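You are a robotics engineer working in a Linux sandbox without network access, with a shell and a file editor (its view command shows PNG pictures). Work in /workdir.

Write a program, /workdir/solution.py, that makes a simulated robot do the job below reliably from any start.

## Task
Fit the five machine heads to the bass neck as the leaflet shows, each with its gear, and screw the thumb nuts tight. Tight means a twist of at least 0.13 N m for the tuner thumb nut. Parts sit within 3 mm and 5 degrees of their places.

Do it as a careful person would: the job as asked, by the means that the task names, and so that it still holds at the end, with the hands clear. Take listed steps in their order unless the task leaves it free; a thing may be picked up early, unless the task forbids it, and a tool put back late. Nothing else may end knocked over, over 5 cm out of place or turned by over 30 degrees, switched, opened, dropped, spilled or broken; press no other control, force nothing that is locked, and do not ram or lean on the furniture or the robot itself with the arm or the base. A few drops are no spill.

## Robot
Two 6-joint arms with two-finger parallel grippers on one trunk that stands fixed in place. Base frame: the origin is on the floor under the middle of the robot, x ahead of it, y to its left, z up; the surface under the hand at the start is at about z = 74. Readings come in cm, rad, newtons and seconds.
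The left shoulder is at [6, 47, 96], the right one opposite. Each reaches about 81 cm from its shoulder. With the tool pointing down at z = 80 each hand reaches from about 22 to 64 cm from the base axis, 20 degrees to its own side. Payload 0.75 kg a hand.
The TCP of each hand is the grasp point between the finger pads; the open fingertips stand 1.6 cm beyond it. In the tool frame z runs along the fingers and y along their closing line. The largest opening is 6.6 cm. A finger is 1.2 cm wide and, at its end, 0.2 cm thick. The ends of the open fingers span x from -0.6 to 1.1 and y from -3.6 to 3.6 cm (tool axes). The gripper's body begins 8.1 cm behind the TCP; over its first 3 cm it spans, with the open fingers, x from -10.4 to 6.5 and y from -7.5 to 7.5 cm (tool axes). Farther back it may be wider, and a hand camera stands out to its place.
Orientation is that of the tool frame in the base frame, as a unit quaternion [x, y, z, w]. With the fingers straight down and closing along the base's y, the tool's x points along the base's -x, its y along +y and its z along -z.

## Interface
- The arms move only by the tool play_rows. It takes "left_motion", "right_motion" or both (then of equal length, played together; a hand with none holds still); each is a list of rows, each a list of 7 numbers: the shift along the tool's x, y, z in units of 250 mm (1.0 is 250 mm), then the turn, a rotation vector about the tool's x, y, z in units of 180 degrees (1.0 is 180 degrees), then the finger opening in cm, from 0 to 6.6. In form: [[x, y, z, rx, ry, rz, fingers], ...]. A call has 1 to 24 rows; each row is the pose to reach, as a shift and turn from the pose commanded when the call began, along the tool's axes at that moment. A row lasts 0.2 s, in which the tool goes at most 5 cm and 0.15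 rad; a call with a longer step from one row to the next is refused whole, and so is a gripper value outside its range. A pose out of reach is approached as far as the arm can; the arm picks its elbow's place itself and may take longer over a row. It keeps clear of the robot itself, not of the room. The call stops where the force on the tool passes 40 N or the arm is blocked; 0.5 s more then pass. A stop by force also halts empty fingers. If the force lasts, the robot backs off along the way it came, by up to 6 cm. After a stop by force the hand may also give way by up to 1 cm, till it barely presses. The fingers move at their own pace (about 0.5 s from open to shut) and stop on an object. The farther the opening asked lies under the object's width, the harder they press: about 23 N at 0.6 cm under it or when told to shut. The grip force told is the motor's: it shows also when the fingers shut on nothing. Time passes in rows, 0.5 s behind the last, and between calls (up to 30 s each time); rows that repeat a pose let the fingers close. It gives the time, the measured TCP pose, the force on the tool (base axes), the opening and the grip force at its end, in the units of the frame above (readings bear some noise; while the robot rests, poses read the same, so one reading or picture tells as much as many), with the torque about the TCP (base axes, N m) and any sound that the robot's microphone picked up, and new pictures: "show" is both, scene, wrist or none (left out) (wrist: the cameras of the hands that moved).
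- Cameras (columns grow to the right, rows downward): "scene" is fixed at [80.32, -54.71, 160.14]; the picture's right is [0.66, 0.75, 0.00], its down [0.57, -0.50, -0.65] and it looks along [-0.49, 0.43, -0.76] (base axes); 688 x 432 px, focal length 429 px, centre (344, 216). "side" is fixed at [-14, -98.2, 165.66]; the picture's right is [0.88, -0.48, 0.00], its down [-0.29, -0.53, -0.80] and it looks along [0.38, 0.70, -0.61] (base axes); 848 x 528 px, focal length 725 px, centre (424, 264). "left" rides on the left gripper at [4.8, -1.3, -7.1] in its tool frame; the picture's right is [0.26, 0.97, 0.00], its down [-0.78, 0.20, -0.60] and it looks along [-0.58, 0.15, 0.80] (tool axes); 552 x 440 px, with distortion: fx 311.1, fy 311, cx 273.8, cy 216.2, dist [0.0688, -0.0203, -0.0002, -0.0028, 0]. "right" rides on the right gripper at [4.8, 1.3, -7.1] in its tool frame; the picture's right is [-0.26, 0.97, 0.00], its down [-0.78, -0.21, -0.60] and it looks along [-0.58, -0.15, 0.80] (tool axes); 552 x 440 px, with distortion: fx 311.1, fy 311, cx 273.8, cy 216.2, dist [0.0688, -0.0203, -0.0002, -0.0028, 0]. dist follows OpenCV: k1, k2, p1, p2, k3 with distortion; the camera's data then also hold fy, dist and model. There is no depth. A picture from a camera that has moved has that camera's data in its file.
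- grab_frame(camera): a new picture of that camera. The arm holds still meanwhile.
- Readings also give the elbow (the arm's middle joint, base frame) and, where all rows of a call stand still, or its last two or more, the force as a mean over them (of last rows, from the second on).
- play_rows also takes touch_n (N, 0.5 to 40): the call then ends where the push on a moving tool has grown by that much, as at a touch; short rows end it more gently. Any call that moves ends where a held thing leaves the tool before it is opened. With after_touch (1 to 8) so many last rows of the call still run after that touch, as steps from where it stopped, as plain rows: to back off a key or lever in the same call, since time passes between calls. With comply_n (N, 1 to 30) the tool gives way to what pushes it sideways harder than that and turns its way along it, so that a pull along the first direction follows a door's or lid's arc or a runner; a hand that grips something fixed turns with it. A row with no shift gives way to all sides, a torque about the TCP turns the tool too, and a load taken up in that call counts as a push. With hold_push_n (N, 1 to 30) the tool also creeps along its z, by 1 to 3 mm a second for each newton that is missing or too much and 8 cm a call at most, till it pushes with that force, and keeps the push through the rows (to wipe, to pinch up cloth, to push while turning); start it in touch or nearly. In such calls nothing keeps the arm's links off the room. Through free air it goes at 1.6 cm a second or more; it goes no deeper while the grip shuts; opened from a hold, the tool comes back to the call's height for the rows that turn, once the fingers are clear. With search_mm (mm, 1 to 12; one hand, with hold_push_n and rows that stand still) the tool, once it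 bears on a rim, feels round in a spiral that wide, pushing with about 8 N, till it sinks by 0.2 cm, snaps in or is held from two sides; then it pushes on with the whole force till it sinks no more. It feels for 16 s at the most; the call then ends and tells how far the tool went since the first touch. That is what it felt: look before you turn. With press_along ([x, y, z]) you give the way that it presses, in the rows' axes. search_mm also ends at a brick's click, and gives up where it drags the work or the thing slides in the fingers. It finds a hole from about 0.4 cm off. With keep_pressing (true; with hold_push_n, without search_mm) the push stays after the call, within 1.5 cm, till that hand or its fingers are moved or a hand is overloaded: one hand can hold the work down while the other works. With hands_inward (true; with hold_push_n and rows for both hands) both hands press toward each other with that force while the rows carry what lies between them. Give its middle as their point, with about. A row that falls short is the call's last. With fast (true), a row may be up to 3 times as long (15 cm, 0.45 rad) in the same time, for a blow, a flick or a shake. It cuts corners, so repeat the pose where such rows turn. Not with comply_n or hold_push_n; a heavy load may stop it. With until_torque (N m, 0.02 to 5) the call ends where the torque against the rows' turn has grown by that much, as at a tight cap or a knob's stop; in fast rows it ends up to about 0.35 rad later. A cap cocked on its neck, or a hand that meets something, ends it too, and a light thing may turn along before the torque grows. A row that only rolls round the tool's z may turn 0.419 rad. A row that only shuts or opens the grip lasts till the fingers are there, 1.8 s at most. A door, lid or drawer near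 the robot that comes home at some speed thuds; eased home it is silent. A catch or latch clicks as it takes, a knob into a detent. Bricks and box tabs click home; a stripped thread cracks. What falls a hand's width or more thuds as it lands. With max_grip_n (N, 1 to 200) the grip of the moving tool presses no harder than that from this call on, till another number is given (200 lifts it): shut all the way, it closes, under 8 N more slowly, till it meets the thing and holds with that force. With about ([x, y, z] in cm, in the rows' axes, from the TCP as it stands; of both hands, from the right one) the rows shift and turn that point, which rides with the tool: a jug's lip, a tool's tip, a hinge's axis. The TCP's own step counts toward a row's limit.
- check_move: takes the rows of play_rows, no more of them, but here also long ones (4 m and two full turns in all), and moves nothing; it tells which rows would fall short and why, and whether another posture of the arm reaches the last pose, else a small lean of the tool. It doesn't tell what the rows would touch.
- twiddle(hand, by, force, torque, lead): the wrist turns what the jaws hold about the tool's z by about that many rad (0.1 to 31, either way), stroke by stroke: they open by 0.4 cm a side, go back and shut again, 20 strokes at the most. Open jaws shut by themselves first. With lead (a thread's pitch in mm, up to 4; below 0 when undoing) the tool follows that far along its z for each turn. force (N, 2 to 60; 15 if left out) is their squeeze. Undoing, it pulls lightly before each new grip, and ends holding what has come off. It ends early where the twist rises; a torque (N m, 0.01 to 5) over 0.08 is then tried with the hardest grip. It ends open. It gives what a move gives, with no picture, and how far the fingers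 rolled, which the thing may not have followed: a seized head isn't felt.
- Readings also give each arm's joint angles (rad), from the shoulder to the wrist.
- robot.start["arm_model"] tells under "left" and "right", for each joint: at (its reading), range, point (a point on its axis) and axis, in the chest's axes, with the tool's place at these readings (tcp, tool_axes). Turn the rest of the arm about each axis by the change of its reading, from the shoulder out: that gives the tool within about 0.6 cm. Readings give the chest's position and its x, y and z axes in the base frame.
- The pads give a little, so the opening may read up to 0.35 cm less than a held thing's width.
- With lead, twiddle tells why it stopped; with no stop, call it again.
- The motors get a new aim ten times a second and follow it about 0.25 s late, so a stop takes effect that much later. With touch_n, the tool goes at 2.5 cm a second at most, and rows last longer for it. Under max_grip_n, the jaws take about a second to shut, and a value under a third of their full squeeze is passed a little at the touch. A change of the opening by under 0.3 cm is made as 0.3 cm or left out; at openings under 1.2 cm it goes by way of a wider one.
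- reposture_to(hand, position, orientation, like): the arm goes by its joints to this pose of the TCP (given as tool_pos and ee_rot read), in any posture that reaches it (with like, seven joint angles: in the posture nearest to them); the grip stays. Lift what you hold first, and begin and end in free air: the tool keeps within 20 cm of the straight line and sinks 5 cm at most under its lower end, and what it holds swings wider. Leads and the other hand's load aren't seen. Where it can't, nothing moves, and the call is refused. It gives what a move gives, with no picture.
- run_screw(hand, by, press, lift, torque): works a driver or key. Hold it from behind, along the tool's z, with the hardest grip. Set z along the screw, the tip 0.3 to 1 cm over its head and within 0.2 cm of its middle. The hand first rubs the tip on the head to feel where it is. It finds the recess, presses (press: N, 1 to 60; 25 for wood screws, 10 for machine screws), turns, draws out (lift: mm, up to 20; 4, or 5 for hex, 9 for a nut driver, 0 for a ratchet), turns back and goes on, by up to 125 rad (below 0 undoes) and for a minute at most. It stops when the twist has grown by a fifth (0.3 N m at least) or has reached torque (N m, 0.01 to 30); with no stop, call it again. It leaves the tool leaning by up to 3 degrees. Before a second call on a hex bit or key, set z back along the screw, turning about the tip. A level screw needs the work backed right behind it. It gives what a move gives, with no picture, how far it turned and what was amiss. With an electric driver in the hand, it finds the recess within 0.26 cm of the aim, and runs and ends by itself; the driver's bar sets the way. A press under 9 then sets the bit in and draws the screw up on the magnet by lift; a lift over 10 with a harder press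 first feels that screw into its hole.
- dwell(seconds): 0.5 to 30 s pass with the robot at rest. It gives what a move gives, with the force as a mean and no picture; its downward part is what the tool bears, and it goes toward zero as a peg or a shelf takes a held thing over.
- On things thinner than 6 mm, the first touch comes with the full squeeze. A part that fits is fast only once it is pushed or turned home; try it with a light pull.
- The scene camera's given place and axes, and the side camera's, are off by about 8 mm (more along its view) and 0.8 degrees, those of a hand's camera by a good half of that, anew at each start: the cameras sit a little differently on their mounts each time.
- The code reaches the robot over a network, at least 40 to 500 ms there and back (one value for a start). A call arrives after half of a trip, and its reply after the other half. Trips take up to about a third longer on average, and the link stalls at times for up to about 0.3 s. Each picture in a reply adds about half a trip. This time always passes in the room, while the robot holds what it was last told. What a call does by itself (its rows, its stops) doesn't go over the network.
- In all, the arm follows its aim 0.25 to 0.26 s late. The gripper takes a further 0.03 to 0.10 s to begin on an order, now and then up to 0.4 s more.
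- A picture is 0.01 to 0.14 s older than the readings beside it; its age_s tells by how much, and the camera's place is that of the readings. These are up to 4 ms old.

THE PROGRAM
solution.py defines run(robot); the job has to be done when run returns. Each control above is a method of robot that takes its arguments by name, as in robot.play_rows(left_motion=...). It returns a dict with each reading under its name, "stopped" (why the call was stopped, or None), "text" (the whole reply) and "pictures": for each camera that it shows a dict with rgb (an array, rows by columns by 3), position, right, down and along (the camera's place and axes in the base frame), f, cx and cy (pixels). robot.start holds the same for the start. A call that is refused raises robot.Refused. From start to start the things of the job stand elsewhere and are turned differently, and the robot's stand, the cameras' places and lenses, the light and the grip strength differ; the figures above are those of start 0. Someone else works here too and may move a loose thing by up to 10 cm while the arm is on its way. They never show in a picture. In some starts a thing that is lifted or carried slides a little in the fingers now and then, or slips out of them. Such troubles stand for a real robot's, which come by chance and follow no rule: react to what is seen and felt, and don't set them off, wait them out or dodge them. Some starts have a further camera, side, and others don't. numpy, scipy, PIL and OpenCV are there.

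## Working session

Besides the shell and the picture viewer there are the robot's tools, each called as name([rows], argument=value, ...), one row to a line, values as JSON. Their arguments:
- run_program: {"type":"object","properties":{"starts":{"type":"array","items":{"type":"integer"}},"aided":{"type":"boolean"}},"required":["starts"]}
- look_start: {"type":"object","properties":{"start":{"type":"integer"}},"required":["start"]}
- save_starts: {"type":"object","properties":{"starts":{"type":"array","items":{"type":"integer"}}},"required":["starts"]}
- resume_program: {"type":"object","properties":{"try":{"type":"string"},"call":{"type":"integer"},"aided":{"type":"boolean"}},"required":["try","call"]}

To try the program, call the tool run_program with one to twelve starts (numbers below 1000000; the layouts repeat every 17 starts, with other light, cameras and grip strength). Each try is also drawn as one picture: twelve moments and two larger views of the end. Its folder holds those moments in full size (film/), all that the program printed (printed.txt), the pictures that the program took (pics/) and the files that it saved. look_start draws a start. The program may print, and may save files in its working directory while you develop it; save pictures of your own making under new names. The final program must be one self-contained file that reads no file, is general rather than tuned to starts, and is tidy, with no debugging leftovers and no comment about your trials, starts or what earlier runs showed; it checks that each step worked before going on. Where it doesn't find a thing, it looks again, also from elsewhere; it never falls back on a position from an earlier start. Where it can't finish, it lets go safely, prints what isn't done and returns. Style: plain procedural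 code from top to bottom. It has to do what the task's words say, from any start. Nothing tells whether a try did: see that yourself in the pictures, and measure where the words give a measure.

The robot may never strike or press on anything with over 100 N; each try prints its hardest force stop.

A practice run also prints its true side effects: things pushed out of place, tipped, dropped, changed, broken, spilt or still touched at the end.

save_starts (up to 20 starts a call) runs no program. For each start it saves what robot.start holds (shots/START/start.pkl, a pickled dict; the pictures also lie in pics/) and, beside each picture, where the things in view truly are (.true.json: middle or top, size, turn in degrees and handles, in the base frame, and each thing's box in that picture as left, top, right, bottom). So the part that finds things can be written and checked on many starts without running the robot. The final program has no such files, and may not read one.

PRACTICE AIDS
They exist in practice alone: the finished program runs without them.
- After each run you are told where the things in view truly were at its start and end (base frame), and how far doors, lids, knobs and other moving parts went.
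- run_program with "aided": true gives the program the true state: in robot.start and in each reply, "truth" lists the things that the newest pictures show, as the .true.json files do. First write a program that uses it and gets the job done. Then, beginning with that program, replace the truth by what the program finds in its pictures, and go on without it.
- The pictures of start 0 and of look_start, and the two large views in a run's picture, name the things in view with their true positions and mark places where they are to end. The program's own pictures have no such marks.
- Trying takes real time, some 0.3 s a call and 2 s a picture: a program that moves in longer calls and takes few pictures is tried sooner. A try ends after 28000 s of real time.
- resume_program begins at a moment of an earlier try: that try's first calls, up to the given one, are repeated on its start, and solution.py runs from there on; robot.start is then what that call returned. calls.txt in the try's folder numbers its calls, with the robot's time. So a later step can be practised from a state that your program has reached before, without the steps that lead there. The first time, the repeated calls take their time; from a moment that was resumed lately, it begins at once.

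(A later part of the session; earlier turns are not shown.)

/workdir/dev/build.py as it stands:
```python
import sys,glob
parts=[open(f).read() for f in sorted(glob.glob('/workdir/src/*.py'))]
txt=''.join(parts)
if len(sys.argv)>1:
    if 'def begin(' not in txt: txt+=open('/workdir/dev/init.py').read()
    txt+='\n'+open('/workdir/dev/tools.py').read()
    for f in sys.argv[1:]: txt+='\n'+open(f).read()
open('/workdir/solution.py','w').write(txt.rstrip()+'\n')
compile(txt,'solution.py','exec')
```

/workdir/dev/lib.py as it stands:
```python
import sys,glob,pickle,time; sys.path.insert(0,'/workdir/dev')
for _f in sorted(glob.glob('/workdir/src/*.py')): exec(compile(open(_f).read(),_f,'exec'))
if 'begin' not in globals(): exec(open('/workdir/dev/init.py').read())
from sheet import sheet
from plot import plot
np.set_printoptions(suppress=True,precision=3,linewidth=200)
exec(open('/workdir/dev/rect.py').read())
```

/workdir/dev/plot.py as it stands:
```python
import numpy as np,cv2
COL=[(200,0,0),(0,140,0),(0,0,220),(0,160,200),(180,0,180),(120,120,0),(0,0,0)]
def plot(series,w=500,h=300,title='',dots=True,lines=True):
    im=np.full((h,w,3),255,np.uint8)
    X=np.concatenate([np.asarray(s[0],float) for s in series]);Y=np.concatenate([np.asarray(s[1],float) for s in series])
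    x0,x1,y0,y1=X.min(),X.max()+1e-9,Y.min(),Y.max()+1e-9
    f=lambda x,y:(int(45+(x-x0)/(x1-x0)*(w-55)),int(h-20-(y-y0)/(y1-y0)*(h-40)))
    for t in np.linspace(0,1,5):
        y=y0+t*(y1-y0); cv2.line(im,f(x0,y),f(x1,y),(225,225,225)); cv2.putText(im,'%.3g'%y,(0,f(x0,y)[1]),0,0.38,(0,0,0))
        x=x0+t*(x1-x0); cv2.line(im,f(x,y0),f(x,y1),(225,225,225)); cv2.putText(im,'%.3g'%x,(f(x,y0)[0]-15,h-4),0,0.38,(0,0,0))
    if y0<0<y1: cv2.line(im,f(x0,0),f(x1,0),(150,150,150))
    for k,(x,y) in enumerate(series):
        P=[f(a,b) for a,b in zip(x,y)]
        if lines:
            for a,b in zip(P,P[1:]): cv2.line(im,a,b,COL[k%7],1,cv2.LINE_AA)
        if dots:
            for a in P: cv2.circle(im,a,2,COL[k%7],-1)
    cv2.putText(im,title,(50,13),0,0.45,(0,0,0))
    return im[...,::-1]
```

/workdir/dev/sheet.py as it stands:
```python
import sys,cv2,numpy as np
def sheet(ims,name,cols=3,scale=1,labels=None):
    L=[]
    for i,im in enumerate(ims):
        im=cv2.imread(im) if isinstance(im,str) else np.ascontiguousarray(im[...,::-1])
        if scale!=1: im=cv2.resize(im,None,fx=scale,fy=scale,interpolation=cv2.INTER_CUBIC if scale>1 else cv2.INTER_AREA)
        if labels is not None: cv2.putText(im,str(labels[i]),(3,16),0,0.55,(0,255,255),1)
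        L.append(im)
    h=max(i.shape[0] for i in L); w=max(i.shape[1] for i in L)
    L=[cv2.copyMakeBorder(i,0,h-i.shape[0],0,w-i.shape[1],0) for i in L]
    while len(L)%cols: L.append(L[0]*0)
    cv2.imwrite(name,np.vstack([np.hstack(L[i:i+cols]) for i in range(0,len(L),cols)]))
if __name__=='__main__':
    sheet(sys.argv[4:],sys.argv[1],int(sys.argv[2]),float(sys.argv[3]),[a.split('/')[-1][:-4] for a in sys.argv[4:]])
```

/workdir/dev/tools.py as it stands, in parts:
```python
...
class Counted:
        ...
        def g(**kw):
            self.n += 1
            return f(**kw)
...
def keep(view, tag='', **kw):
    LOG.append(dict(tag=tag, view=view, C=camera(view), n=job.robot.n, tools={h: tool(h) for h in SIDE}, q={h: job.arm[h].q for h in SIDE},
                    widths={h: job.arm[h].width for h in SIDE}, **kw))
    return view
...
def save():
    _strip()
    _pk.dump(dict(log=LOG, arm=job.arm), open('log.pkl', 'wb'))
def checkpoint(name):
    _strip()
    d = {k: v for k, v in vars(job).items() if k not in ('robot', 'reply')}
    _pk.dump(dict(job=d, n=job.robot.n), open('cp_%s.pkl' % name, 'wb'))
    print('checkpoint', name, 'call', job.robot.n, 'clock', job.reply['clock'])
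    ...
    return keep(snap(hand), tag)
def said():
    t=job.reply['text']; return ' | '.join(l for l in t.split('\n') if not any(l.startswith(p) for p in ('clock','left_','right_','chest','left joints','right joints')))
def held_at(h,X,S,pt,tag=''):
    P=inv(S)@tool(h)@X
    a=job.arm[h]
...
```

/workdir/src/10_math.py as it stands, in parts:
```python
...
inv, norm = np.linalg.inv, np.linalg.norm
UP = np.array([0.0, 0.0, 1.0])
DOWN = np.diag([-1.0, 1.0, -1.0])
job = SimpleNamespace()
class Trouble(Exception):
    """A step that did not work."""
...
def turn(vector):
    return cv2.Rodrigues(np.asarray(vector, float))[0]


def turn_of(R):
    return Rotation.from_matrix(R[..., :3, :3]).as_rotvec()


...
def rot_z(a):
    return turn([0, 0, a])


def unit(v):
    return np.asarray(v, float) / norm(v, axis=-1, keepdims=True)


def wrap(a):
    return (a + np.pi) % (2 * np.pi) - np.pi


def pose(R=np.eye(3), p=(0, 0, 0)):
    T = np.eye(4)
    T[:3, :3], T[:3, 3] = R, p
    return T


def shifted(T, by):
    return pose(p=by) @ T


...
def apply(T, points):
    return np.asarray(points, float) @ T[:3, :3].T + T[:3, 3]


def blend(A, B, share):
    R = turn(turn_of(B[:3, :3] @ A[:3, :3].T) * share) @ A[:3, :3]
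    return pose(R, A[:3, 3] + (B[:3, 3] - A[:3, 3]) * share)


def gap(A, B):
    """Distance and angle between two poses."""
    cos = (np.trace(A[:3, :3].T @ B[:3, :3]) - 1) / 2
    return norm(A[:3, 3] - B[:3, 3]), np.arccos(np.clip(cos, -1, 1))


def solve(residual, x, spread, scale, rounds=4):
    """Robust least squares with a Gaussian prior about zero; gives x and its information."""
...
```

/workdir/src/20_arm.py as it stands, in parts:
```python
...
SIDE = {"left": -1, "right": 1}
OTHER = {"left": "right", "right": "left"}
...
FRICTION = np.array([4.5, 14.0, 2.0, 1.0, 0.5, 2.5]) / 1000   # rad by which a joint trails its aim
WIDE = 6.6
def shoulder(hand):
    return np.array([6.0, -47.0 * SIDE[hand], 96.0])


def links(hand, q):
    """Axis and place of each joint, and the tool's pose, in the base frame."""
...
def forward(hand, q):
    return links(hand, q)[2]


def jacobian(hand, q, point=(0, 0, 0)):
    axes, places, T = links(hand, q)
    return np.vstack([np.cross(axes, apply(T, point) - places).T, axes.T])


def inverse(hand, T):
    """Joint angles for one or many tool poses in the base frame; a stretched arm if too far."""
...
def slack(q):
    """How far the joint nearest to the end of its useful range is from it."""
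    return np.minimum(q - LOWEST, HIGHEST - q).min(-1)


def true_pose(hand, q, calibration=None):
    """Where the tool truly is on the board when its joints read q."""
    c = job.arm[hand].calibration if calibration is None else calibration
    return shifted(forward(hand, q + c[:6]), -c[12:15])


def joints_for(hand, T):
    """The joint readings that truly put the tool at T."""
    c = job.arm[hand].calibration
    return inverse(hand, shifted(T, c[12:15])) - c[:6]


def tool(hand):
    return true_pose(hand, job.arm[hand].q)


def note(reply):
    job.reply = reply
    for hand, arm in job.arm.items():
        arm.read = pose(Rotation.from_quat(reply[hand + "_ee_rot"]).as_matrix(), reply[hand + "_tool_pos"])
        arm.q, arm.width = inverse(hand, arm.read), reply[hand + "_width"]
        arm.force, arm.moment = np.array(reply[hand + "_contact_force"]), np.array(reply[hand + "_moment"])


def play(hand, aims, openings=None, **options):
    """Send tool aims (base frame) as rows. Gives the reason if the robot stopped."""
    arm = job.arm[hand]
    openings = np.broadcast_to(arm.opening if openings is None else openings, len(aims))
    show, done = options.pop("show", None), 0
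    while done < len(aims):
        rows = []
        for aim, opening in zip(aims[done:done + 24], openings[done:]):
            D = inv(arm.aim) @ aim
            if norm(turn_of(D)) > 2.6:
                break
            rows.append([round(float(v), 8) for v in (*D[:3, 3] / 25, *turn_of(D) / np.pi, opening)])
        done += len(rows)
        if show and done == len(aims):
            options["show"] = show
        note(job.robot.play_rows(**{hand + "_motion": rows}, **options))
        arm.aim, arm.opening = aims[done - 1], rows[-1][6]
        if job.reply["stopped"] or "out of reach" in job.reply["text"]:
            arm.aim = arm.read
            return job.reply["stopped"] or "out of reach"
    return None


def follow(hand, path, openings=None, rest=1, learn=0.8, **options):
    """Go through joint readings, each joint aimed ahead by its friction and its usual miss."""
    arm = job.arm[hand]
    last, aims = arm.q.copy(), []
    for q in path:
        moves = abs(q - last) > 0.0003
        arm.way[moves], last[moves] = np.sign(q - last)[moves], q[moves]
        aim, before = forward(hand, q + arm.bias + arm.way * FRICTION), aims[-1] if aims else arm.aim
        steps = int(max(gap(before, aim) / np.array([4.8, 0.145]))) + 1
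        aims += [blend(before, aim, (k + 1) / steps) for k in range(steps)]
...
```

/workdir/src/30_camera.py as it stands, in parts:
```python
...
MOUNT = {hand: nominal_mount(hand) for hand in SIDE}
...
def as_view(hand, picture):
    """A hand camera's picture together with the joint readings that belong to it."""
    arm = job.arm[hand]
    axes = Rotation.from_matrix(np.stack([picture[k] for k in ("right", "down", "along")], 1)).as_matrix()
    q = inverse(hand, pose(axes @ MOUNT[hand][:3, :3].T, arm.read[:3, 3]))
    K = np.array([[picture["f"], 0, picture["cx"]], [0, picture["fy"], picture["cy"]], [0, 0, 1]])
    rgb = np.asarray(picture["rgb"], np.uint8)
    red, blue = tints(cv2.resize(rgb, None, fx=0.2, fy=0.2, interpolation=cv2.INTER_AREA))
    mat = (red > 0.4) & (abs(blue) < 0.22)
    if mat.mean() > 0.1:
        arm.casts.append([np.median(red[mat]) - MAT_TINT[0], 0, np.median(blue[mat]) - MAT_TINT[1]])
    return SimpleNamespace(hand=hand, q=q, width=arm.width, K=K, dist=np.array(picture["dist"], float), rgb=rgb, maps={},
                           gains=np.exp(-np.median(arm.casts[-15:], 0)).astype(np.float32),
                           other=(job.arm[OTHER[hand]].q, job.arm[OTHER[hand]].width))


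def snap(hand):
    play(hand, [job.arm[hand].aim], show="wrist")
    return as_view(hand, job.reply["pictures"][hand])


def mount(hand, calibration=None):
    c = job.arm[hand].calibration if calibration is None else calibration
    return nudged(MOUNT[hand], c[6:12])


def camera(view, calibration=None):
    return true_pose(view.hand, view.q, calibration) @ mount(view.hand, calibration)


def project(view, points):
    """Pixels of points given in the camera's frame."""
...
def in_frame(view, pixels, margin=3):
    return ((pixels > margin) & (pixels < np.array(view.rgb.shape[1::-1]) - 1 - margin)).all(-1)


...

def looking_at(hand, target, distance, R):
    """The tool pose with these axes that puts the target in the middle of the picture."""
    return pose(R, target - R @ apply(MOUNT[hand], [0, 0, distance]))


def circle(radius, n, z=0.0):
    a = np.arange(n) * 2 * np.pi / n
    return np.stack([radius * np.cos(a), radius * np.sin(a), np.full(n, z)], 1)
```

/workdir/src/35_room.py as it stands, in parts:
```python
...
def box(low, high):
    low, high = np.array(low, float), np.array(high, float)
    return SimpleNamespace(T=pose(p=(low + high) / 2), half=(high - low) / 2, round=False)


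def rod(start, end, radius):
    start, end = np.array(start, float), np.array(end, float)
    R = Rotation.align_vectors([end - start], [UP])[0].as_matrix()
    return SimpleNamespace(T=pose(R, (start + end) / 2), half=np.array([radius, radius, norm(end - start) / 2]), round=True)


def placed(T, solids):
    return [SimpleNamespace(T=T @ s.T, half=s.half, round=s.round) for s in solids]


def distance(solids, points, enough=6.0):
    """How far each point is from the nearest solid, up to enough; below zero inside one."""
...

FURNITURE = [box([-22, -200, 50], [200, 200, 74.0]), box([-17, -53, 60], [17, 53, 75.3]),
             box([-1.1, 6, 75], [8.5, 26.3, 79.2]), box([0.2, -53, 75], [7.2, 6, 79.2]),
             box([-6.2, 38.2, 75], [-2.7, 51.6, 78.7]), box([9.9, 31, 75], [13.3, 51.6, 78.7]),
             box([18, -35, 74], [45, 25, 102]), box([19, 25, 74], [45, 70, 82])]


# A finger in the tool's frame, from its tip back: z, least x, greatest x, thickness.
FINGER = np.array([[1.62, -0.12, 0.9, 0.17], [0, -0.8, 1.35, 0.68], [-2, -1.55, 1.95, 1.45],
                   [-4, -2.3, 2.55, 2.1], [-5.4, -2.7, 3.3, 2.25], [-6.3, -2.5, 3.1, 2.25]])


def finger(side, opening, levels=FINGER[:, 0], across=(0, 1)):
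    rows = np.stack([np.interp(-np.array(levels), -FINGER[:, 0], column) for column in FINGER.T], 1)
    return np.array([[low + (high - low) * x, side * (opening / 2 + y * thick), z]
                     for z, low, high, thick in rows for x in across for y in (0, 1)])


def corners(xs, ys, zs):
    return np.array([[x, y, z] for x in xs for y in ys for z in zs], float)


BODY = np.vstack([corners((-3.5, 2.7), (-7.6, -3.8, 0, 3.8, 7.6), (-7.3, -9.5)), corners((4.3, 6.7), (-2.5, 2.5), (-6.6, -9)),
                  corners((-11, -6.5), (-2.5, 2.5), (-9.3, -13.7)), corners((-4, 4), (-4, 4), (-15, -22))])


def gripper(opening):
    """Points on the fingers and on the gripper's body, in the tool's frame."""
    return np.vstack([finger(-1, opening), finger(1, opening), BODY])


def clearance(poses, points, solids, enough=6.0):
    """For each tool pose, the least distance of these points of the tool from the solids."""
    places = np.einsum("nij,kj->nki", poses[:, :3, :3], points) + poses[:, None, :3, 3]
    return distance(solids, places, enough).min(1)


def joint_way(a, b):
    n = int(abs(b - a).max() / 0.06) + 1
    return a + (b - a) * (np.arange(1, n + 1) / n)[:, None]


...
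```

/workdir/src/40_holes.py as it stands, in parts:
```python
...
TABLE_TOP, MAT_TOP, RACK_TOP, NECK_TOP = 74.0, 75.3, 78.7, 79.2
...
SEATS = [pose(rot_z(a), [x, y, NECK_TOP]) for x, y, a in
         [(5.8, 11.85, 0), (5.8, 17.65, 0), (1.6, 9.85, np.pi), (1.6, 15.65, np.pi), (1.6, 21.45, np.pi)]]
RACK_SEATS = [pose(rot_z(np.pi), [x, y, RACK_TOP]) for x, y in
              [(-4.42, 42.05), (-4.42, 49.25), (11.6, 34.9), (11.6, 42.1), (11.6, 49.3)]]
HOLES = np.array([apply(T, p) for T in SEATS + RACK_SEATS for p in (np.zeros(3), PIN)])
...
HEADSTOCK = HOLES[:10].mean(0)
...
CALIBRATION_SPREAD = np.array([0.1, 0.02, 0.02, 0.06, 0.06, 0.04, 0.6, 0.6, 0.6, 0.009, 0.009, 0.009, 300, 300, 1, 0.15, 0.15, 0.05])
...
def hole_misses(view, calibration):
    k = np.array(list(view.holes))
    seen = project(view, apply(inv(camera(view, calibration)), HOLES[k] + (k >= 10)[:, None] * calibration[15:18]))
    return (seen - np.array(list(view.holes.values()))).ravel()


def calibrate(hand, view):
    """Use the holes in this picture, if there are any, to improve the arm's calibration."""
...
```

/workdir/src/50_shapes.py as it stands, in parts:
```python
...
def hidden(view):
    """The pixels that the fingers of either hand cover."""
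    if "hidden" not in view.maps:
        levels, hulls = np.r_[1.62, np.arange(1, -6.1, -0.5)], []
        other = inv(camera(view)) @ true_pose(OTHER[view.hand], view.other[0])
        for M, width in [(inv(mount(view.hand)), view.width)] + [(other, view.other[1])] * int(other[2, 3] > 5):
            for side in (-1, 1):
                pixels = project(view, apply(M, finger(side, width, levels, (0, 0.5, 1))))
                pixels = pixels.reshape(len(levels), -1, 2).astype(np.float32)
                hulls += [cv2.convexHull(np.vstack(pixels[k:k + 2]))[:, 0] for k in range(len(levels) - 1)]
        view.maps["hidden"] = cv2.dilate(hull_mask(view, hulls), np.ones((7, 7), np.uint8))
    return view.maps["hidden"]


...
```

```bash
cd /workdir && mkdir -p old && cp -r src old/src1 && python3 - <<'E'
s=open('src/20_arm.py').read()
a=s.index('def note(reply)')
s=s[:a]+'''def note(reply):
    job.reply = reply
    for hand, arm in job.arm.items():
        arm.read = pose(Rotation.from_quat(reply[hand + "_ee_rot"]).as_matrix(), reply[hand + "_tool_pos"])
        arm.joints = np.delete(reply[hand + "_joint angles"], 2)
        arm.q, arm.width = reading(hand, arm.read), reply[hand + "_width"]
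        arm.force, arm.moment = np.array(reply[hand + "_contact_force"]), np.array(reply[hand + "_moment"])


def reading(hand, T):
    """The joint angles of a pose that the arm has just read, with its wrist bent as it is."""
    q = inverse(hand, T)
    if job.arm[hand].joints[4] < 0:
        q[3:] = wrap(q[3] + np.pi), -q[4], wrap(q[5] + np.pi)
    return q


def play(hand, aims, openings=None, **options):
    """Send tool aims (base frame) as rows. Gives the reason if the robot stopped."""
    arm = job.arm[hand]
    openings = np.broadcast_to(arm.opening if openings is None else openings, len(aims))
    show, done = options.pop("show", None), 0
    while done < len(aims):
        rows = []
        for aim, opening in zip(aims[done:done + 24], openings[done:]):
            D = inv(arm.aim) @ aim
            if norm(turn_of(D)) > 2.6:
                break
            rows.append([round(float(v), 8) for v in (*D[:3, 3] / 25, *turn_of(D) / np.pi, opening)])
        done += len(rows)
        if show and done == len(aims):
            options["show"] = show
        note(job.robot.play_rows(**{hand + "_motion": rows}, **options))
        arm.aim, arm.opening = aims[done - 1], rows[-1][6]
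        if job.reply["stopped"] or "out of reach" in job.reply["text"]:
            arm.aim, arm.bias = arm.read, np.zeros(6)
            return job.reply["stopped"] or "out of reach"
    return None


def aims_for(hand, path):
    """Aims that lead through these joint readings, each joint ahead by its friction and its usual miss."""
    arm = job.arm[hand]
    last, aims = arm.q.copy(), []
    for q in path:
        moves = abs(q - last) > 0.0003
        arm.way[moves], last[moves] = np.sign(q - last)[moves], q[moves]
        aim, before = forward(hand, q + arm.bias + arm.way * FRICTION), aims[-1] if aims else arm.aim
        steps = int(max(gap(before, aim) / np.array([4.8, 0.145]))) + 1
        aims += [blend(before, aim, (k + 1) / steps) for k in range(steps)]
    return aims


def follow(hand, path, opening=None, learn=0.6, **options):
    """Go through joint readings and learn from the miss at the end. Gives the reason if the robot stopped."""
    arm, aims = job.arm[hand], aims_for(hand, path)
    stopped = play(hand, aims + aims[-1:], opening, **options)
    if not stopped:
        J = jacobian(hand, arm.q) * np.repeat([1, 10], 3)[:, None]
        miss = np.linalg.solve(J.T @ J + np.eye(6), J.T @ J @ wrap(path[-1] - arm.q))
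        arm.bias = np.clip(arm.bias + learn * miss, -0.04, 0.04)
    return stopped


def between(start, goal, step):
    n = int(max(gap(start, goal) / np.array([step, 0.05 * step]))) + 1
    return np.array([blend(start, goal, (k + 1) / n) for k in range(n)])


def move(hand, goal, step=1.0, opening=None, learn=0.6, **options):
    """Move the tool straight to the goal."""
    path = joints_for(hand, between(tool(hand), goal, step))
    if abs(np.diff(np.vstack([job.arm[hand].q, path]), axis=0)).max() > 1:
        raise Trouble("the %s arm can't go straight there" % hand)
    stopped = follow(hand, path, opening, learn, **options)
    if stopped:
        raise Trouble("the %s hand was stopped: %s" % (hand, stopped))


def set_fingers(hand, opening, **options):
    play(hand, [job.arm[hand].aim] * 2, opening, **options)
    return job.arm[hand].width


'''
s=s.replace('''def jacobian(hand, q, point=(0, 0, 0)):
    axes, places, T = links(hand, q)
    return np.vstack([np.cross(axes, apply(T, point) - places).T, axes.T])''','''def jacobian(hand, q):
    axes, places, T = links(hand, q)
    return np.vstack([np.cross(axes, T[:3, 3] - places).T, axes.T])''')
open('src/20_arm.py','w').write(s)

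s=open('src/30_camera.py').read()
s=s.replace('q = inverse(hand, pose(axes @ MOUNT','q = reading(hand, pose(axes @ MOUNT')
a=s.index('def looking_at'); b=s.index('def circle')
s=s[:a]+s[b:]
open('src/30_camera.py','w').write(s)

s=open('src/40_holes.py').read()
s=s.replace('[(5.8, 11.85, 0), (5.8, 17.65, 0), (1.6, 9.85, np.pi), (1.6, 15.65, np.pi), (1.6, 21.45, np.pi)]','[(6.1, 11.6, 0), (6.1, 17.4, 0), (1.9, 9.6, np.pi), (1.9, 15.4, np.pi), (1.9, 21.2, np.pi)]')
s=s.replace('[(-4.42, 42.05), (-4.42, 49.25), (11.6, 34.9), (11.6, 42.1), (11.6, 49.3)]','[(-4.0, 41.8), (-4.0, 49.0), (12.0, 34.6), (12.0, 41.8), (12.0, 49.0)]')
open('src/40_holes.py','w').write(s)

s=open('src/35_room.py').read()
a=s.index('FURNITURE = ')
s=s[:a]+'''FURNITURE = [box([-22, -200, 50], [200, 200, 74.0]), box([-17, -53, 60], [17, 53, 75.3]),
             box([-0.8, 5.8, 75], [8.8, 26.1, 79.2]), box([0.5, -53, 75], [7.5, 5.8, 79.2]),
             box([-5.8, 38, 75], [-2.3, 51.4, 78.7]), box([10.3, 30.8, 75], [13.7, 51.4, 78.7]),
             box([18, -35, 74], [45, 25, 102]), box([19, 25, 74], [45, 70, 82])]
CLUTTER = box([-22, -60, 74], [18, 70, 81.8])   # all that may lie on the bench

# A finger in the tool's frame, from its tip back: z, least x, greatest x, thickness.
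FINGER = np.array([[1.62, -0.12, 0.9, 0.17], [0, -0.8, 1.35, 0.68], [-2, -1.55, 1.95, 1.45],
                   [-4, -2.3, 2.55, 2.1], [-5.4, -2.7, 3.3, 2.25], [-6.3, -2.5, 3.1, 2.25]])
LEVELS = np.array([1.62, 1.1, 0.5, -0.2, -1, -2, -3, -4, -5.4, -6.3])
# The fingers' rail, the camera, the motor's housing and the wrist.
BODY = [box([-3.5, -7.6, -9.5], [2.7, 7.6, -7.3]), box([2.7, -2.5, -9], [6.7, 2.5, -6.6]),
        box([-11, -2.5, -13.7], [-3.5, 2.5, -9.3]), box([-4, -4, -22], [4, 4, -9.5])]


def corners(xs, ys, zs):
    return np.array([[x, y, z] for x in xs for y in ys for z in zs], float)


def skin(solids, spacing):
    """Points on the surface of these solids."""
    points = []
    for s in solids:
        grid = corners(*[np.linspace(-1, 1, int(2 * half / spacing) + 2) for half in s.half])
        grid = grid[abs(grid).max(1) == 1]
        if s.round:
            grid[:, :2] *= (abs(grid[:, :2]).max(1) / (norm(grid[:, :2], axis=1) + 1e-9))[:, None]
        points.append(apply(s.T, grid * s.half))
    return np.vstack(points)


BODY_POINTS = np.vstack([skin(BODY[:3], 2.3), skin(BODY[3:], 6)])


def finger(side, opening, levels=LEVELS):
    rows = np.stack([np.interp(-levels, -FINGER[:, 0], column) for column in FINGER.T], 1)
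    return np.array([[low + (high - low) * x, side * (opening / 2 + y * thick), z]
                     for z, low, high, thick in rows for x in (0, 0.5, 1) for y in (0, 1)])


def gripper_points(opening):
    return np.vstack([finger(-1, opening), finger(1, opening), BODY_POINTS])


def gripper_solids(opening):
    rings = [finger(side, opening).reshape(len(LEVELS), -1, 3) for side in (-1, 1)]
    return BODY + [box(f[k:k + 2].min((0, 1)), f[k:k + 2].max((0, 1))) for f in rings for k in range(len(LEVELS) - 1)]


def arm_solids(hand):
    arm = job.arm[hand]
    start, _, elbow, wrist = links(hand, arm.q + arm.calibration[:6])[1][:4] - arm.calibration[12:15] + [0, 0, 1e-6]
    held = placed(arm.hold, arm.part.shape.solids) if arm.part else []
    return [rod(start, elbow, 4.5), rod(elbow, wrist, 4.5)] + placed(tool(hand), gripper_solids(arm.width) + held)


def obstacles(but=None):
    """The furniture and the parts that no hand holds."""
    free = [p for p in job.parts if p is not but and all(p is not arm.part for arm in job.arm.values())]
    return FURNITURE + [s for p in free for s in placed(p.T, p.shape.solids)]


def room(poses, points, solids):
    """For each tool pose, how much room these points of the tool have; those farther back need more."""
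    places = points @ np.swapaxes(poses[:, :3, :3], 1, 2) + poses[:, None, :3, 3]
    return (distance(solids, places, 4.0) - 0.08 * np.maximum(1.62 - points[:, 2], 0)).min(1)


def joint_way(a, b):
    n = int(abs(b - a).max() / 0.05) + 1
    return a + (b - a) * (np.arange(1, n + 1) / n)[:, None]


def thinned(hand, path):
    """As few of these joint readings as the longest row allows."""
    kept, poses, last, q = [], [forward(hand, q) for q in path], job.arm[hand].read, job.arm[hand].q
    for k, T in enumerate(poses):
        if k == len(path) - 1 or max(*gap(last, poses[k + 1]) / np.array([4.2, 0.125]), *abs(path[k + 1] - q) / 0.25) > 1:
            kept.append(path[k])
            last, q = T, path[k]
    return kept


def way_out(hand, q, rise, back):
    """Joint readings from q upward, and then back toward the shoulder."""
    T = true_pose(hand, q)
    home = unit((shoulder(hand) - forward(hand, q)[:3, 3]) * [1, 1, 0])
    shares = np.linspace(0, 1, int(rise + back) + 1)[1:, None]
    offsets = rise * np.sqrt(shares) * UP + back * shares ** 2 * home
    return np.vstack([q] + [joints_for(hand, shifted(T, by)) for by in offsets])


def travel(hand, goal, opening=None, **options):
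    """Go to the goal, over whatever lies between."""
    arm = job.arm[hand]
    points = gripper_points(max(arm.width, opening or 0))
    if arm.part:
        points = np.vstack([points, apply(arm.hold, skin(arm.part.shape.solids, 1.0))])
    ends = [arm.q, joints_for(hand, goal)]
    near = obstacles() + arm_solids(OTHER[hand])
    need = min(1.0, *room(np.array([tool(hand), goal]), points, near) - 0.15)
    short = gap(tool(hand), goal)[0] < 8
    for rise, back in [(0, 0), (3, 0), (6, 0), (6, 4), (10, 0), (10, 6), (15, 4), (15, 12), (5, 15), (22, 12)]:
        outs = [way_out(hand, q, rise, back) for q in ends]
        if any(slack(out).min() < min(slack(out[0]), 0) - 0.08 or abs(np.diff(out, axis=0)).max(initial=0) > 0.6 for out in outs):
            continue
        across = joint_way(outs[0][-1], outs[1][-1])
        path = np.vstack([outs[0][1:], across, outs[1][-2::-1]])
        over = np.array([true_pose(hand, q) for q in across[::2]])
        if (short or room(over, points, [CLUTTER]).min() > 0.5) and \\
                room(np.array([true_pose(hand, q) for q in path]), points, near).min() > need:
            stopped = follow(hand, thinned(hand, path), opening, **options)
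            if stopped:
                raise Trouble("the %s hand was stopped: %s" % (hand, stopped))
            return
    raise Trouble("no free way for the %s hand" % hand)


def park(hand):
    s = SIDE[hand]
    goal = true_pose(hand, inverse(hand, pose(rot_z(s * 0.3) @ DOWN, [27, -s * 42, 100])))
    if gap(tool(hand), goal)[0] > 3:
        travel(hand, goal)


'''
open('src/35_room.py','w').write(s)

s=open('src/50_shapes.py').read()
s=s.replace("finger(side, width, levels, (0, 0.5, 1))","finger(side, width, levels)")
open('src/50_shapes.py','w').write(s)
E
cat > src/45_survey.py <<'E'
def axes_for(lean, toward, roll):
    """Axes whose z points down, leaning toward a bearing, and whose x points away from the bearing roll."""
    return turn(lean * np.array([np.sin(toward), -np.cos(toward), 0])) @ rot_z(roll) @ DOWN


BEARINGS = np.arange(-180, 180, 20) * np.pi / 180
CAMERA_AXES = np.array([axes_for(lean, toward, roll) for lean in (0.15, 0.4, 0.65, 0.85)
                        for toward in BEARINGS[::1 if lean > 0.5 else 2] for roll in BEARINGS])


def viewpoints(hand, target, distance_, steepest=0.9):
    """Tool poses from which the hand's camera has a free view of the target."""
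    arm = job.arm[hand]
    R = CAMERA_AXES[-CAMERA_AXES[:, 2, 2] > np.cos(steepest)]
    C = np.tile(np.eye(4), (len(R), 1, 1))
    C[:, :3, :3], C[:, :3, 3] = R, target - R @ (distance_ * unit([0, -0.33 if arm.part else -0.12, 1]))
    T = C @ inv(mount(hand))
    good = slack(joints_for(hand, T)) > 0.1
    C, T = C[good], T[good]
    if len(T):
        sight = target + unit(C[:, None, :3, 3] - target) * np.arange(1.5, 9)[:, None]
        hand_points = gripper_points(arm.width)[::3]
        T = T[(distance(FURNITURE, sight).min(1) > 0.6) & (room(T, hand_points, FURNITURE + [CLUTTER]) > (4 if arm.part else 1.5))]
    return T


def look(hand, target, distance_, count=1, steepest=0.9):
    """Pictures of the target from well different directions."""
    arm, choices = job.arm[hand], viewpoints(hand, target, distance_, steepest)
    if not len(choices):
        raise Trouble("the %s hand's camera can't get a view" % hand)
    joints, directions = joints_for(hand, choices), unit((choices @ mount(hand))[:, :3, 3] - target)
    views, apart = [], np.full(len(choices), 1.0)
    for _ in range(count):
        k = np.argmax(apart - 0.1 * abs(joints - arm.q).max(1) + 0.3 * np.minimum(slack(joints), 0.4))
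        travel(hand, choices[k])
        views.append(snap(hand))
        apart = np.minimum(apart, norm(directions - directions[k], axis=1))
    return views


def find_board(hand):
    """Look about until the holes of the headstock are found."""
    s = SIDE[hand]
    for x, y in [(51, 3), (51, 3 + 10 * s), (51, 3 - 10 * s), (60, 0), (42, 0), (55, -20), (55, 25)]:
        for roll, distance_ in ((0.5 * s, 30), (1.0 * s, 25)):
            R = axes_for(0.05, roll, roll)
            q = inverse(hand, pose(R, [x, y, NECK_TOP] - R @ apply(MOUNT[hand], [0, 0, distance_])))
            if slack(q) > -0.1:
                follow(hand, thinned(hand, joint_way(job.arm[hand].q, q)))
                if calibrate(hand, snap(hand)):
                    return
    raise Trouble("the %s hand's camera doesn't find the headstock" % hand)


def calibrate_arm(hand, count=10):
    """Take the pictures of the holes that teach the most about the arm."""
    arm = job.arm[hand]
    random, choices, lessons = np.random.default_rng(0), [], []
    targets = [(HEADSTOCK, d) for d in (15, 17, 19, 22, 26)] + [(HOLES[10:14].mean(0), 20), (HOLES[14:].mean(0), 22)]
    for target, distance_ in targets[:7 if hand == "left" else 5]:
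        poses = viewpoints(hand, target, distance_, 0.7)
        poses = poses[room(poses, gripper_points(WIDE)[::3], [CLUTTER]) > 2.5] if len(poses) else poses
        choices += list(random.permutation(poses)[:18])
    for T in choices:
        view = SimpleNamespace(**{**vars(arm.views[0]), "q": joints_for(hand, T), "maps": {}})
        pixels = project(view, apply(inv(camera(view)), HOLES))
        free = (pixels[:, 1] < 140) | (abs(pixels[:, 0] - view.K[0, 2]) < 0.45 * pixels[:, 1])
        view.holes = {k: pixels[k] for k in np.nonzero(in_frame(view, pixels, 15) & free)[0]}
        J = np.stack([hole_misses(view, arm.calibration + 1e-5 * e) / 1e-5 for e in np.eye(18)], 1) \
            if len(view.holes) > 5 else np.zeros((1, 18))
        lessons.append(J.T @ J / 0.5 ** 2)
    for _ in range(min(3 * count, len(choices))):
        if len(arm.views) >= count:
            return
        ways = abs(joints_for(hand, np.array(choices)) - arm.q).max(1)
        gains = np.linalg.slogdet(arm.information + np.array(lessons))[1] - np.linalg.slogdet(arm.information)[1]
        k = np.argmax(gains / (1 + ways * (3 if len(arm.views) < 3 else 0.5)))
        lessons.pop(k)
        try:
            travel(hand, choices.pop(k))
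        except Trouble:
            continue
        calibrate(hand, snap(hand))
    raise Trouble("the %s arm can't be calibrated" % hand)


E
cat > dev/init.py <<'E'
def begin(robot):
    job.robot, job.parts = robot, []
    job.arm = {hand: SimpleNamespace(calibration=np.r_[np.zeros(12), 46.0, -14.0, np.zeros(4)], views=[], casts=[np.zeros(3)],
                                     opening=WIDE, way=np.zeros(6), bias=np.zeros(6), part=None, hold=None,
                                     information=np.diag(CALIBRATION_SPREAD ** -2.0)) for hand in SIDE}
    note(robot.start)
    for arm in job.arm.values():
        arm.aim = arm.read
E
python3 - <<'E'
s=open('/workdir/dev/tools.py').read()
a=s.index('TIP = ')
s=s[:a]+'''def said():
    t=job.reply['text']; return ' | '.join(l for l in t.split('\\n') if not any(l.startswith(p) for p in ('clock','left_','right_','chest','left joints','right joints')))
'''
open('/workdir/dev/tools.py','w').write(s)
E
cat exp/e3.py | head -30
cat > exp/e11.py <<'E'
def run(robot):
    begin(Counted(robot))
    try:
        park('right'); find_board('left'); calibrate_arm('left')
        job.arm['right'].calibration[12:15]=job.arm['left'].calibration[12:15]
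        park('left'); find_board('right'); calibrate_arm('right')
        for h in SIDE: print(h,job.arm[h].calibration,np.sqrt(np.mean(np.concatenate([hole_misses(v,job.arm[h].calibration) for v in job.arm[h].views])**2)))
        checkpoint('cal')
        for x,y in [(-10,5),(-10,-10),(-10,-26),(11,-26),(11,-10),(11,5)]:
            for v in look('right',np.array([x,y,MAT_TOP+1]),30,1,0.45): keep(v,'over')
        park('right')
        for x,y in [(10,22),(-10,18),(-10,36),(-10,54),(8,54),(8,38)]:
            for v in look('left',np.array([x,y,MAT_TOP+1]),30,1,0.45): keep(v,'over')
        for t in robot.start.get('truth',{}) if 0 else []: pass
        checkpoint('over')
    finally:
        save()
E
python3 dev/build.py exp/e11.py
```

```text
def run(robot):
    restore(robot,'/workdir/runs/010_start9/cp_cal.pkl')
    h='left'; arm=job.arm[h]
    try:
        H=RACK_SEATS[2]
        vs=[look_from(h,apply(H,HEAD.middle),14,0.25,-0.3,roll,'rack') for roll in (-1.2,0.6)]
        H,share,n=fit(HEAD,on_board(vs),H,[.3,.3,.3,.05,.05,.05],[8,5,3,2]); print(H,share,n)
        R=axes_for(0.3,0,0)
        point=apply(H,[0,1.0,0.7]); G=pinch(R,point,0.38); print(G, joints_for(h,G))
        pad=apply(inv(G),point)
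        travel(h,shifted(G,3*UP),4.0); tell(h,'above',shifted(G,3*UP))
        for dz in (1.5,0.6,0):
            follow(h,straight(h,shifted(G,dz*UP),0.4),rest=2); tell(h,'down',shifted(G,dz*UP))
            k=settle(h,shifted(G,dz*UP),pad); tell(h,'settled %d'%k,shifted(G,dz*UP))
        keep(snap(h),'open',H=H)
        grip(h,0.0,4); tell(h,'grip',G); print(job.reply['text'][-300:])
        keep(snap(h),'shut',H=H)
        job.held=inv(tool(h))@H
        for dz in (1,2,3,4.5):
            follow(h,straight(h,shifted(G,dz*UP),0.3),rest=2); tell(h,'up',shifted(G,dz*UP))
        v=keep(snap(h),'held',held=job.held)
        X,share,n=fit(HEAD,in_hand([v]),job.held,[.2,.2,.2,.1,.1,.1],[10,6,4,3,2]); D=inv(job.held)@X; print('in hand',D[:3,3],np.degrees(turn_of(D)),share,n)
        job.held=X
        travel(h,shifted(SEATS[4],6*UP)@inv(X)); v=keep(snap(h),'held',held=X)
        X,share,n=fit(HEAD,in_hand([v]),job.held,[.2,.2,.2,.1,.1,.1],[10,6,4,3,2]); D=inv(job.held)@X; print('in hand',D[:3,3],np.degrees(turn_of(D)),share,n)
        checkpoint('held')
    finally:
        save()
```

run_program(starts=[0,3,10,12])

```text
start 0: the program crashed; ended at 5 s after 3 calls; force stops 0; side effects: none; picture: runs/022_start0/film.png
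truly, at the start (base frame, cm): machine head middle [43.2, 39.9, 75.2], turned 135.0 degrees; tuner gear middle [36.9, -21.0, 76.4], turned -90.0 degrees; machine head middle [50.1, 26.8, 76.5], turned 110.0 degrees; tuner gear middle [36.9, -26.6, 76.4], turned -90.0 degrees; machine head middle [34.9, 2.4, 76.5], turned -120.0 degrees; tuner gear middle [36.9, -32.2, 76.4], turned -90.0 degrees; machine head middle [34.3, 33.2, 75.6], turned -36.0 degrees; tuner gear middle [36.9, -37.8, 76.4], turned -90.0 degrees; machine head middle [37.0, 16.7, 76.5], turned 176.0 degrees; tuner gear middle [36.9, -43.4, 76.4], turned -90.0 degrees; tuner thumb nut middle [36.4, -9.4, 75.8], turned -165.0 degrees; tuner thumb nut middle [53.8, -21.8, 75.8], turned 47.0 degrees; tuner thumb nut middle [29.3, -8.7, 75.8], turned 109.0 degrees; tuner thumb nut middle [43.0, -35.1, 75.8], turned -118.0 degrees; tuner thumb nut middle [43.1, -48.1, 75.8], turned -50.0 degrees; neck work board middle [43.1, -17.5, 76.3], turned -90.0 degrees
truly, at the end (base frame, cm): machine head middle [43.2, 39.9, 75.2], turned 135.0 degrees; tuner gear middle [36.9, -21.0, 76.4], turned -90.0 degrees; machine head middle [50.1, 26.8, 76.5], turned 110.0 degrees; tuner gear middle [36.9, -26.6, 76.4], turned -90.0 degrees; machine head middle [34.9, 2.4, 76.5], turned -120.0 degrees; tuner gear middle [36.9, -32.2, 76.4], turned -90.0 degrees; machine head middle [34.3, 33.2, 75.6], turned -36.0 degrees; tuner gear middle [36.9, -37.8, 76.4], turned -90.0 degrees; machine head middle [37.0, 16.7, 76.5], turned 176.0 degrees; tuner gear middle [36.9, -43.4, 76.4], turned -90.0 degrees; tuner thumb nut middle [36.4, -9.4, 75.8], turned -165.0 degrees; tuner thumb nut middle [53.8, -21.8,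 75.8], turned 47.0 degrees; tuner thumb nut middle [29.3, -8.7, 75.8], turned 109.0 degrees; tuner thumb nut middle [43.0, -35.1, 75.8], turned -118.0 degrees; tuner thumb nut middle [43.1, -48.1, 75.8], turned -50.0 degrees; neck work board middle [43.1, -17.5, 76.3], turned -90.0 degrees
Traceback (most recent call last):
  File "solution.py", line 897, in run
    park('right'); find_board('left'); calibrate_arm('left')
                                       ~~~~~~~~~~~~~^^^^^^^^
  File "solution.py", line 695, in calibrate_arm
    raise Trouble("the %s arm can't be calibrated" % hand)
<run_path>.Trouble: the left arm can't be calibrated

start 3: the program crashed; ended at 5 s after 3 calls; force stops 0; side effects: none; picture: runs/022_start3/film.png
truly, at the start (base frame, cm): machine head middle [60.0, 33.4, 75.1], turned -103.0 degrees; tuner gear middle [41.9, -26.0, 76.4], turned -90.0 degrees; machine head middle [57.4, 18.2, 77.9], turned -90.0 degrees; tuner gear middle [41.9, -31.6, 76.4], turned -90.0 degrees; machine head middle [57.4, 11.0, 77.9], turned -90.0 degrees; tuner gear middle [41.9, -37.2, 76.4], turned -90.0 degrees; machine head middle [39.3, 35.9, 75.2], turned 49.0 degrees; tuner gear middle [41.9, -42.8, 76.4], turned -90.0 degrees; machine head middle [35.9, -10.2, 76.5], turned -151.0 degrees; tuner gear middle [41.9, -48.4, 76.4], turned -90.0 degrees; tuner thumb nut middle [59.7, -29.1, 75.8], turned -138.0 degrees; tuner thumb nut middle [47.6, -28.2, 75.8], turned 107.0 degrees; tuner thumb nut middle [42.2, -17.8, 75.8], turned -64.0 degrees; tuner thumb nut middle [35.7, -45.7, 75.8], turned 98.0 degrees; tuner thumb nut middle [29.5, -39.0, 74.5], turned 41.0 degrees; neck work board middle [48.1, -22.5, 76.3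], turned -90.0 degrees
truly, at the end (base frame, cm): machine head middle [60.0, 33.4, 75.1], turned -103.0 degrees; tuner gear middle [41.9, -26.0, 76.4], turned -90.0 degrees; machine head middle [57.4, 18.2, 77.9], turned -90.0 degrees; tuner gear middle [41.9, -31.6, 76.4], turned -90.0 degrees; machine head middle [57.4, 11.0, 77.9], turned -90.0 degrees; tuner gear middle [41.9, -37.2, 76.4], turned -90.0 degrees; machine head middle [39.3, 35.9, 75.2], turned 49.0 degrees; tuner gear middle [41.9, -42.8, 76.4], turned -90.0 degrees; machine head middle [35.9, -10.2, 76.5], turned -151.0 degrees; tuner gear middle [41.9, -48.4, 76.4], turned -90.0 degrees; tuner thumb nut middle [59.7, -29.1, 75.8], turned -138.0 degrees; tuner thumb nut middle [47.6, -28.2, 75.8], turned 107.0 degrees; tuner thumb nut middle [42.2, -17.8, 75.8], turned -64.0 degrees; tuner thumb nut middle [35.7, -45.7, 75.8], turned 98.0 degrees; tuner thumb nut middle [29.5, -39.0, 74.5], turned 41.0 degrees; bass neck middle [51.8, -35.9, 77.9], turned -90.0 degrees
Traceback (most recent call last):
  File "solution.py", line 897, in run
    park('right'); find_board('left'); calibrate_arm('left')
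                                       ~~~~~~~~~~~~~^^^^^^^^
  File "solution.py", line 695, in calibrate_arm
    raise Trouble("the %s arm can't be calibrated" % hand)
<run_path>.Trouble: the left arm can't be calibrated

start 10: the program crashed; ended at 6 s after 3 calls; force stops 0; side effects: none; picture: runs/022_start10/film.png
truly, at the start (base frame, cm): machine head middle [57.6, 49.7, 75.2], turned 123.0 degrees; tuner gear middle [41.9, -11.0, 76.4], turned -90.0 degrees; machine head middle [34.9, 31.3, 76.5], turned -54.0 degrees; tuner gear middle [41.9, -16.6, 76.4], turned -90.0 degrees; machine head middle [56.2, 23.7, 77.6], turned 95.0 degrees; tuner gear middle [41.9, -22.2, 76.4], turned -90.0 degrees; machine head middle [45.7, 49.6, 75.2], turned 148.0 degrees; tuner gear middle [41.9, -27.8, 76.4], turned -90.0 degrees; machine head middle [32.5, 10.7, 75.8], turned -126.0 degrees; tuner gear middle [41.9, -33.4, 76.4], turned -90.0 degrees; tuner thumb nut middle [29.6, -4.5, 74.5], turned 60.0 degrees; tuner thumb nut middle [29.9, 2.6, 74.8], turned -94.0 degrees; tuner thumb nut middle [31.9, -20.9, 75.8], turned 47.0 degrees; tuner thumb nut middle [59.0, -6.9, 75.8], turned -168.0 degrees; tuner thumb nut middle [32.1, -40.3, 75.8], turned -61.0 degrees; bass neck middle [51.8, -20.9, 77.9], turned -90.0 degrees
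truly, at the end (base frame, cm): machine head middle [57.6, 49.7, 75.2], turned 123.0 degrees; tuner gear middle [41.9, -11.0, 76.4], turned -90.0 degrees; machine head middle [34.9, 31.3, 76.5], turned -54.0 degrees; tuner gear middle [41.9, -16.6, 76.4], turned -90.0 degrees; machine head middle [56.2, 23.7, 77.6], turned 95.0 degrees; tuner gear middle [41.9, -22.2, 76.4], turned -90.0 degrees; machine head middle [45.7, 49.6, 75.2], turned 148.0 degrees; tuner gear middle [41.9, -27.8, 76.4], turned -90.0 degrees; machine head middle [32.5, 10.7, 75.8], turned -126.0 degrees; tuner gear middle [41.9, -33.4, 76.4], turned -90.0 degrees; tuner thumb nut middle [29.6, -4.5, 74.5], turned 60.0 degrees; tuner thumb nut middle [29.9, 2.6, 74.8], turned -94.0 degrees; tuner thumb nut middle [31.9, -20.9, 75.8], turned 47.0 degrees; tuner thumb nut middle [59.0, -6.9, 75.8], turned -168.0 degrees; tuner thumb nut middle [32.1, -40.3, 75.8], turned -61.0 degrees; neck work board middle [48.1, -7.5, 76.3], turned -90.0 degrees
Traceback (most recent call last):
  File "solution.py", line 897, in run
    park('right'); find_board('left'); calibrate_arm('left')
                                       ~~~~~~~~~~~~~^^^^^^^^
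  File "solution.py", line 695, in calibrate_arm
    raise Trouble("the %s arm can't be calibrated" % hand)
<run_path>.Trouble: the left arm can't be calibrated

start 12: the program crashed; ended at 6 s after 3 calls; force stops 0; side effects: none; picture: runs/022_start12/film.png
truly, at the start (base frame, cm): machine head middle [69.2, 42.3, 75.2], turned 17.0 degrees; tuner gear middle [51.9, -21.0, 76.4], turned -90.0 degrees; machine head middle [48.4, 9.7, 76.5], turned 156.0 degrees; tuner gear middle [51.9, -26.6, 76.4], turned -90.0 degrees; machine head middle [39.7, 15.3, 75.8], turned 133.0 degrees; tuner gear middle [51.9, -32.2, 76.4], turned -90.0 degrees; machine head middle [52.9, 37.4, 75.2], turned 47.0 degrees; tuner gear middle [51.9, -37.8, 76.4], turned -90.0 degrees; machine head middle [43.4, 25.4, 75.7], turned 58.0 degrees; tuner gear middle [51.9, -43.4, 76.4], turned -90.0 degrees; tuner thumb nut middle [41.8, -30.8, 75.8], turned -133.0 degrees; tuner thumb nut middle [68.3, -12.0, 75.8], turned 106.0 degrees; tuner thumb nut middle [55.8, -23.3, 75.8], turned -131.0 degrees; tuner thumb nut middle [42.6, -35.2, 75.8], turned -13.0 degrees; tuner thumb nut middle [44.7, -48.7, 75.8], turned -107.0 degrees; neck work board middle [58.1, -17.5, 76.3], turned -90.0 degrees
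truly, at the end (base frame, cm): machine head middle [69.2, 42.3, 75.2], turned 17.0 degrees; tuner gear middle [51.9, -21.0, 76.4], turned -90.0 degrees; machine head middle [48.4, 9.7, 76.5], turned 156.0 degrees; tuner gear middle [51.9, -26.6, 76.4], turned -90.0 degrees; machine head middle [39.7, 15.3, 75.8], turned 133.0 degrees; tuner gear middle [51.9, -32.2, 76.4], turned -90.0 degrees; machine head middle [52.9, 37.4, 75.2], turned 47.0 degrees; tuner gear middle [51.9, -37.8, 76.4], turned -90.0 degrees; machine head middle [43.4, 25.4, 75.7], turned 58.0 degrees; tuner gear middle [51.9, -43.4, 76.4], turned -90.0 degrees; tuner thumb nut middle [41.8, -30.8, 75.8], turned -133.0 degrees; tuner thumb nut middle [68.3, -12.0, 75.8], turned 106.0 degrees; tuner thumb nut middle [55.8, -23.3, 75.8], turned -131.0 degrees; tuner thumb nut middle [42.6, -35.2, 75.8], turned -13.0 degrees; tuner thumb nut middle [44.7, -48.7, 75.8], turned -107.0 degrees; neck work board middle [58.1, -17.5, 76.3], turned -90.0 degrees
Traceback (most recent call last):
  File "solution.py", line 897, in run
    park('right'); find_board('left'); calibrate_arm('left')
                                       ~~~~~~~~~~~~~^^^^^^^^
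  File "solution.py", line 695, in calibrate_arm
    raise Trouble("the %s arm can't be calibrated" % hand)
<run_path>.Trouble: the left arm can't be calibrated
```

```bash
cd /workdir && cat > dev/mock.py <<'E'
class Mock:
    """kinematics only"""
    class Refused(Exception): pass
    def __init__(s,q):
        s.T={h:forward(h,q[h]) for h in SIDE}; s.w={h:6.6 for h in SIDE}; s.n=0; s.rows=0; s.start=s.reply(); s.trace=[]
    def reply(s,text=''):
        r=dict(stopped=None,text=text,clock=s.rows*0.2+s.n*0.7)
        for h in SIDE:
            r[h+'_tool_pos']=s.T[h][:3,3]; r[h+'_ee_rot']=Rotation.from_matrix(s.T[h][:3,:3]).as_quat(); r[h+'_width']=s.w[h]
            r[h+'_joint angles']=np.insert(inverse(h,s.T[h]),2,0); r[h+'_contact_force']=np.zeros(3); r[h+'_moment']=np.zeros(3); r[h+'_grip_force']=0
        return r
    def play_rows(s,**kw):
        s.n+=1
        for h in SIDE:
            if h+'_motion' in kw:
                T0=last=s.T[h]; assert 1<=len(kw[h+'_motion'])<=24
                for r in kw[h+'_motion']:
                    T=T0@pose(turn(np.array(r[3:6])*np.pi),np.array(r[:3])*25); g=gap(last,T); assert g[0]<=5 and g[1]<=0.15,g
                    last=T; s.rows+=1; s.trace.append((h,T))
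                s.T[h]=T; s.w[h]=r[6]
        return s.reply()
def mock_from(arms):
    job.arm=arms; m=Mock({h:arms[h].q for h in SIDE}); job.robot=m; note(m.start)
    for a in arms.values(): a.aim=a.read
    return m
E
echo "exec(open('/workdir/dev/mock.py').read())" >> dev/lib.py
cat > /tmp/a.py <<'E'
exec(open('/workdir/dev/lib.py').read())
d=pickle.load(open('runs/022_start0/log.pkl','rb')); job.parts=[]; mock_from(d['arm'])
h='left'; print(job.arm[h].calibration, len(job.arm[h].views))
t=time.time(); V=viewpoints(h,HEADSTOCK,20,0.7); print(len(V),time.time()-t, len(CAMERA_AXES))
t=time.time(); travel(h,V[0]); print(time.time()-t)
E
python3 /tmp/a.py
```

```text
[  0.044  -0.      0.     -0.018   0.008  -0.007   0.      0.016  -0.02   -0.      0.      0.001  41.717 -18.182  -0.07    0.      0.      0.   ] 1
126 0.003924846649169922 972
0.017770767211914062
```

```bash
cd /workdir && sed -i 's|return (distance(solids, places, 4.0) - 0.08 \* np.maximum(1.62 - points\[:, 2\], 0)).min(1)|return (distance(solids, places) - 0.08 * np.clip(1.62 - points[:, 2], 0, 15)).min(1)|' src/35_room.py && cat > /tmp/a.py <<'E'
exec(open('/workdir/dev/lib.py').read())
for st in (0,3,10,12):
    d=pickle.load(open('runs/022_start%d/log.pkl'%st,'rb')); job.parts=[]; m=mock_from(d['arm'])
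    v0=job.arm['left'].views[0]
    def snap(h): return v0
    def calibrate(h,v): job.arm[h].views.append(v0); return True
    t=time.time()
    calibrate_arm('left'); job.arm['right'].calibration[12:15]=job.arm['left'].calibration[12:15]; park('left'); job.arm['right'].views=[SimpleNamespace(**{**vars(v0),'hand':'right'})]; v0=job.arm['right'].views[0]; calibrate_arm('right')
    for x,y in [(-10,5),(-10,-10),(-10,-26),(11,-26),(11,-10),(11,5)]: look('right',np.array([x,y,MAT_TOP+1]),30,1,0.45)
    park('right')
    for x,y in [(10,22),(-10,18),(-10,36),(-10,54),(8,54),(8,38)]: look('left',np.array([x,y,MAT_TOP+1]),30,1,0.45)
    print(st,m.n,m.rows,time.time()-t)
E
python3 /tmp/a.py
```

```text
0 33 262 0.843907356262207
3 33 256 0.7699642181396484
10 32 259 0.7658684253692627
12 34 303 0.7292666435241699
```

```bash
cd /workdir && python3 dev/build.py exp/e11.py
```

```text
(no output)
```

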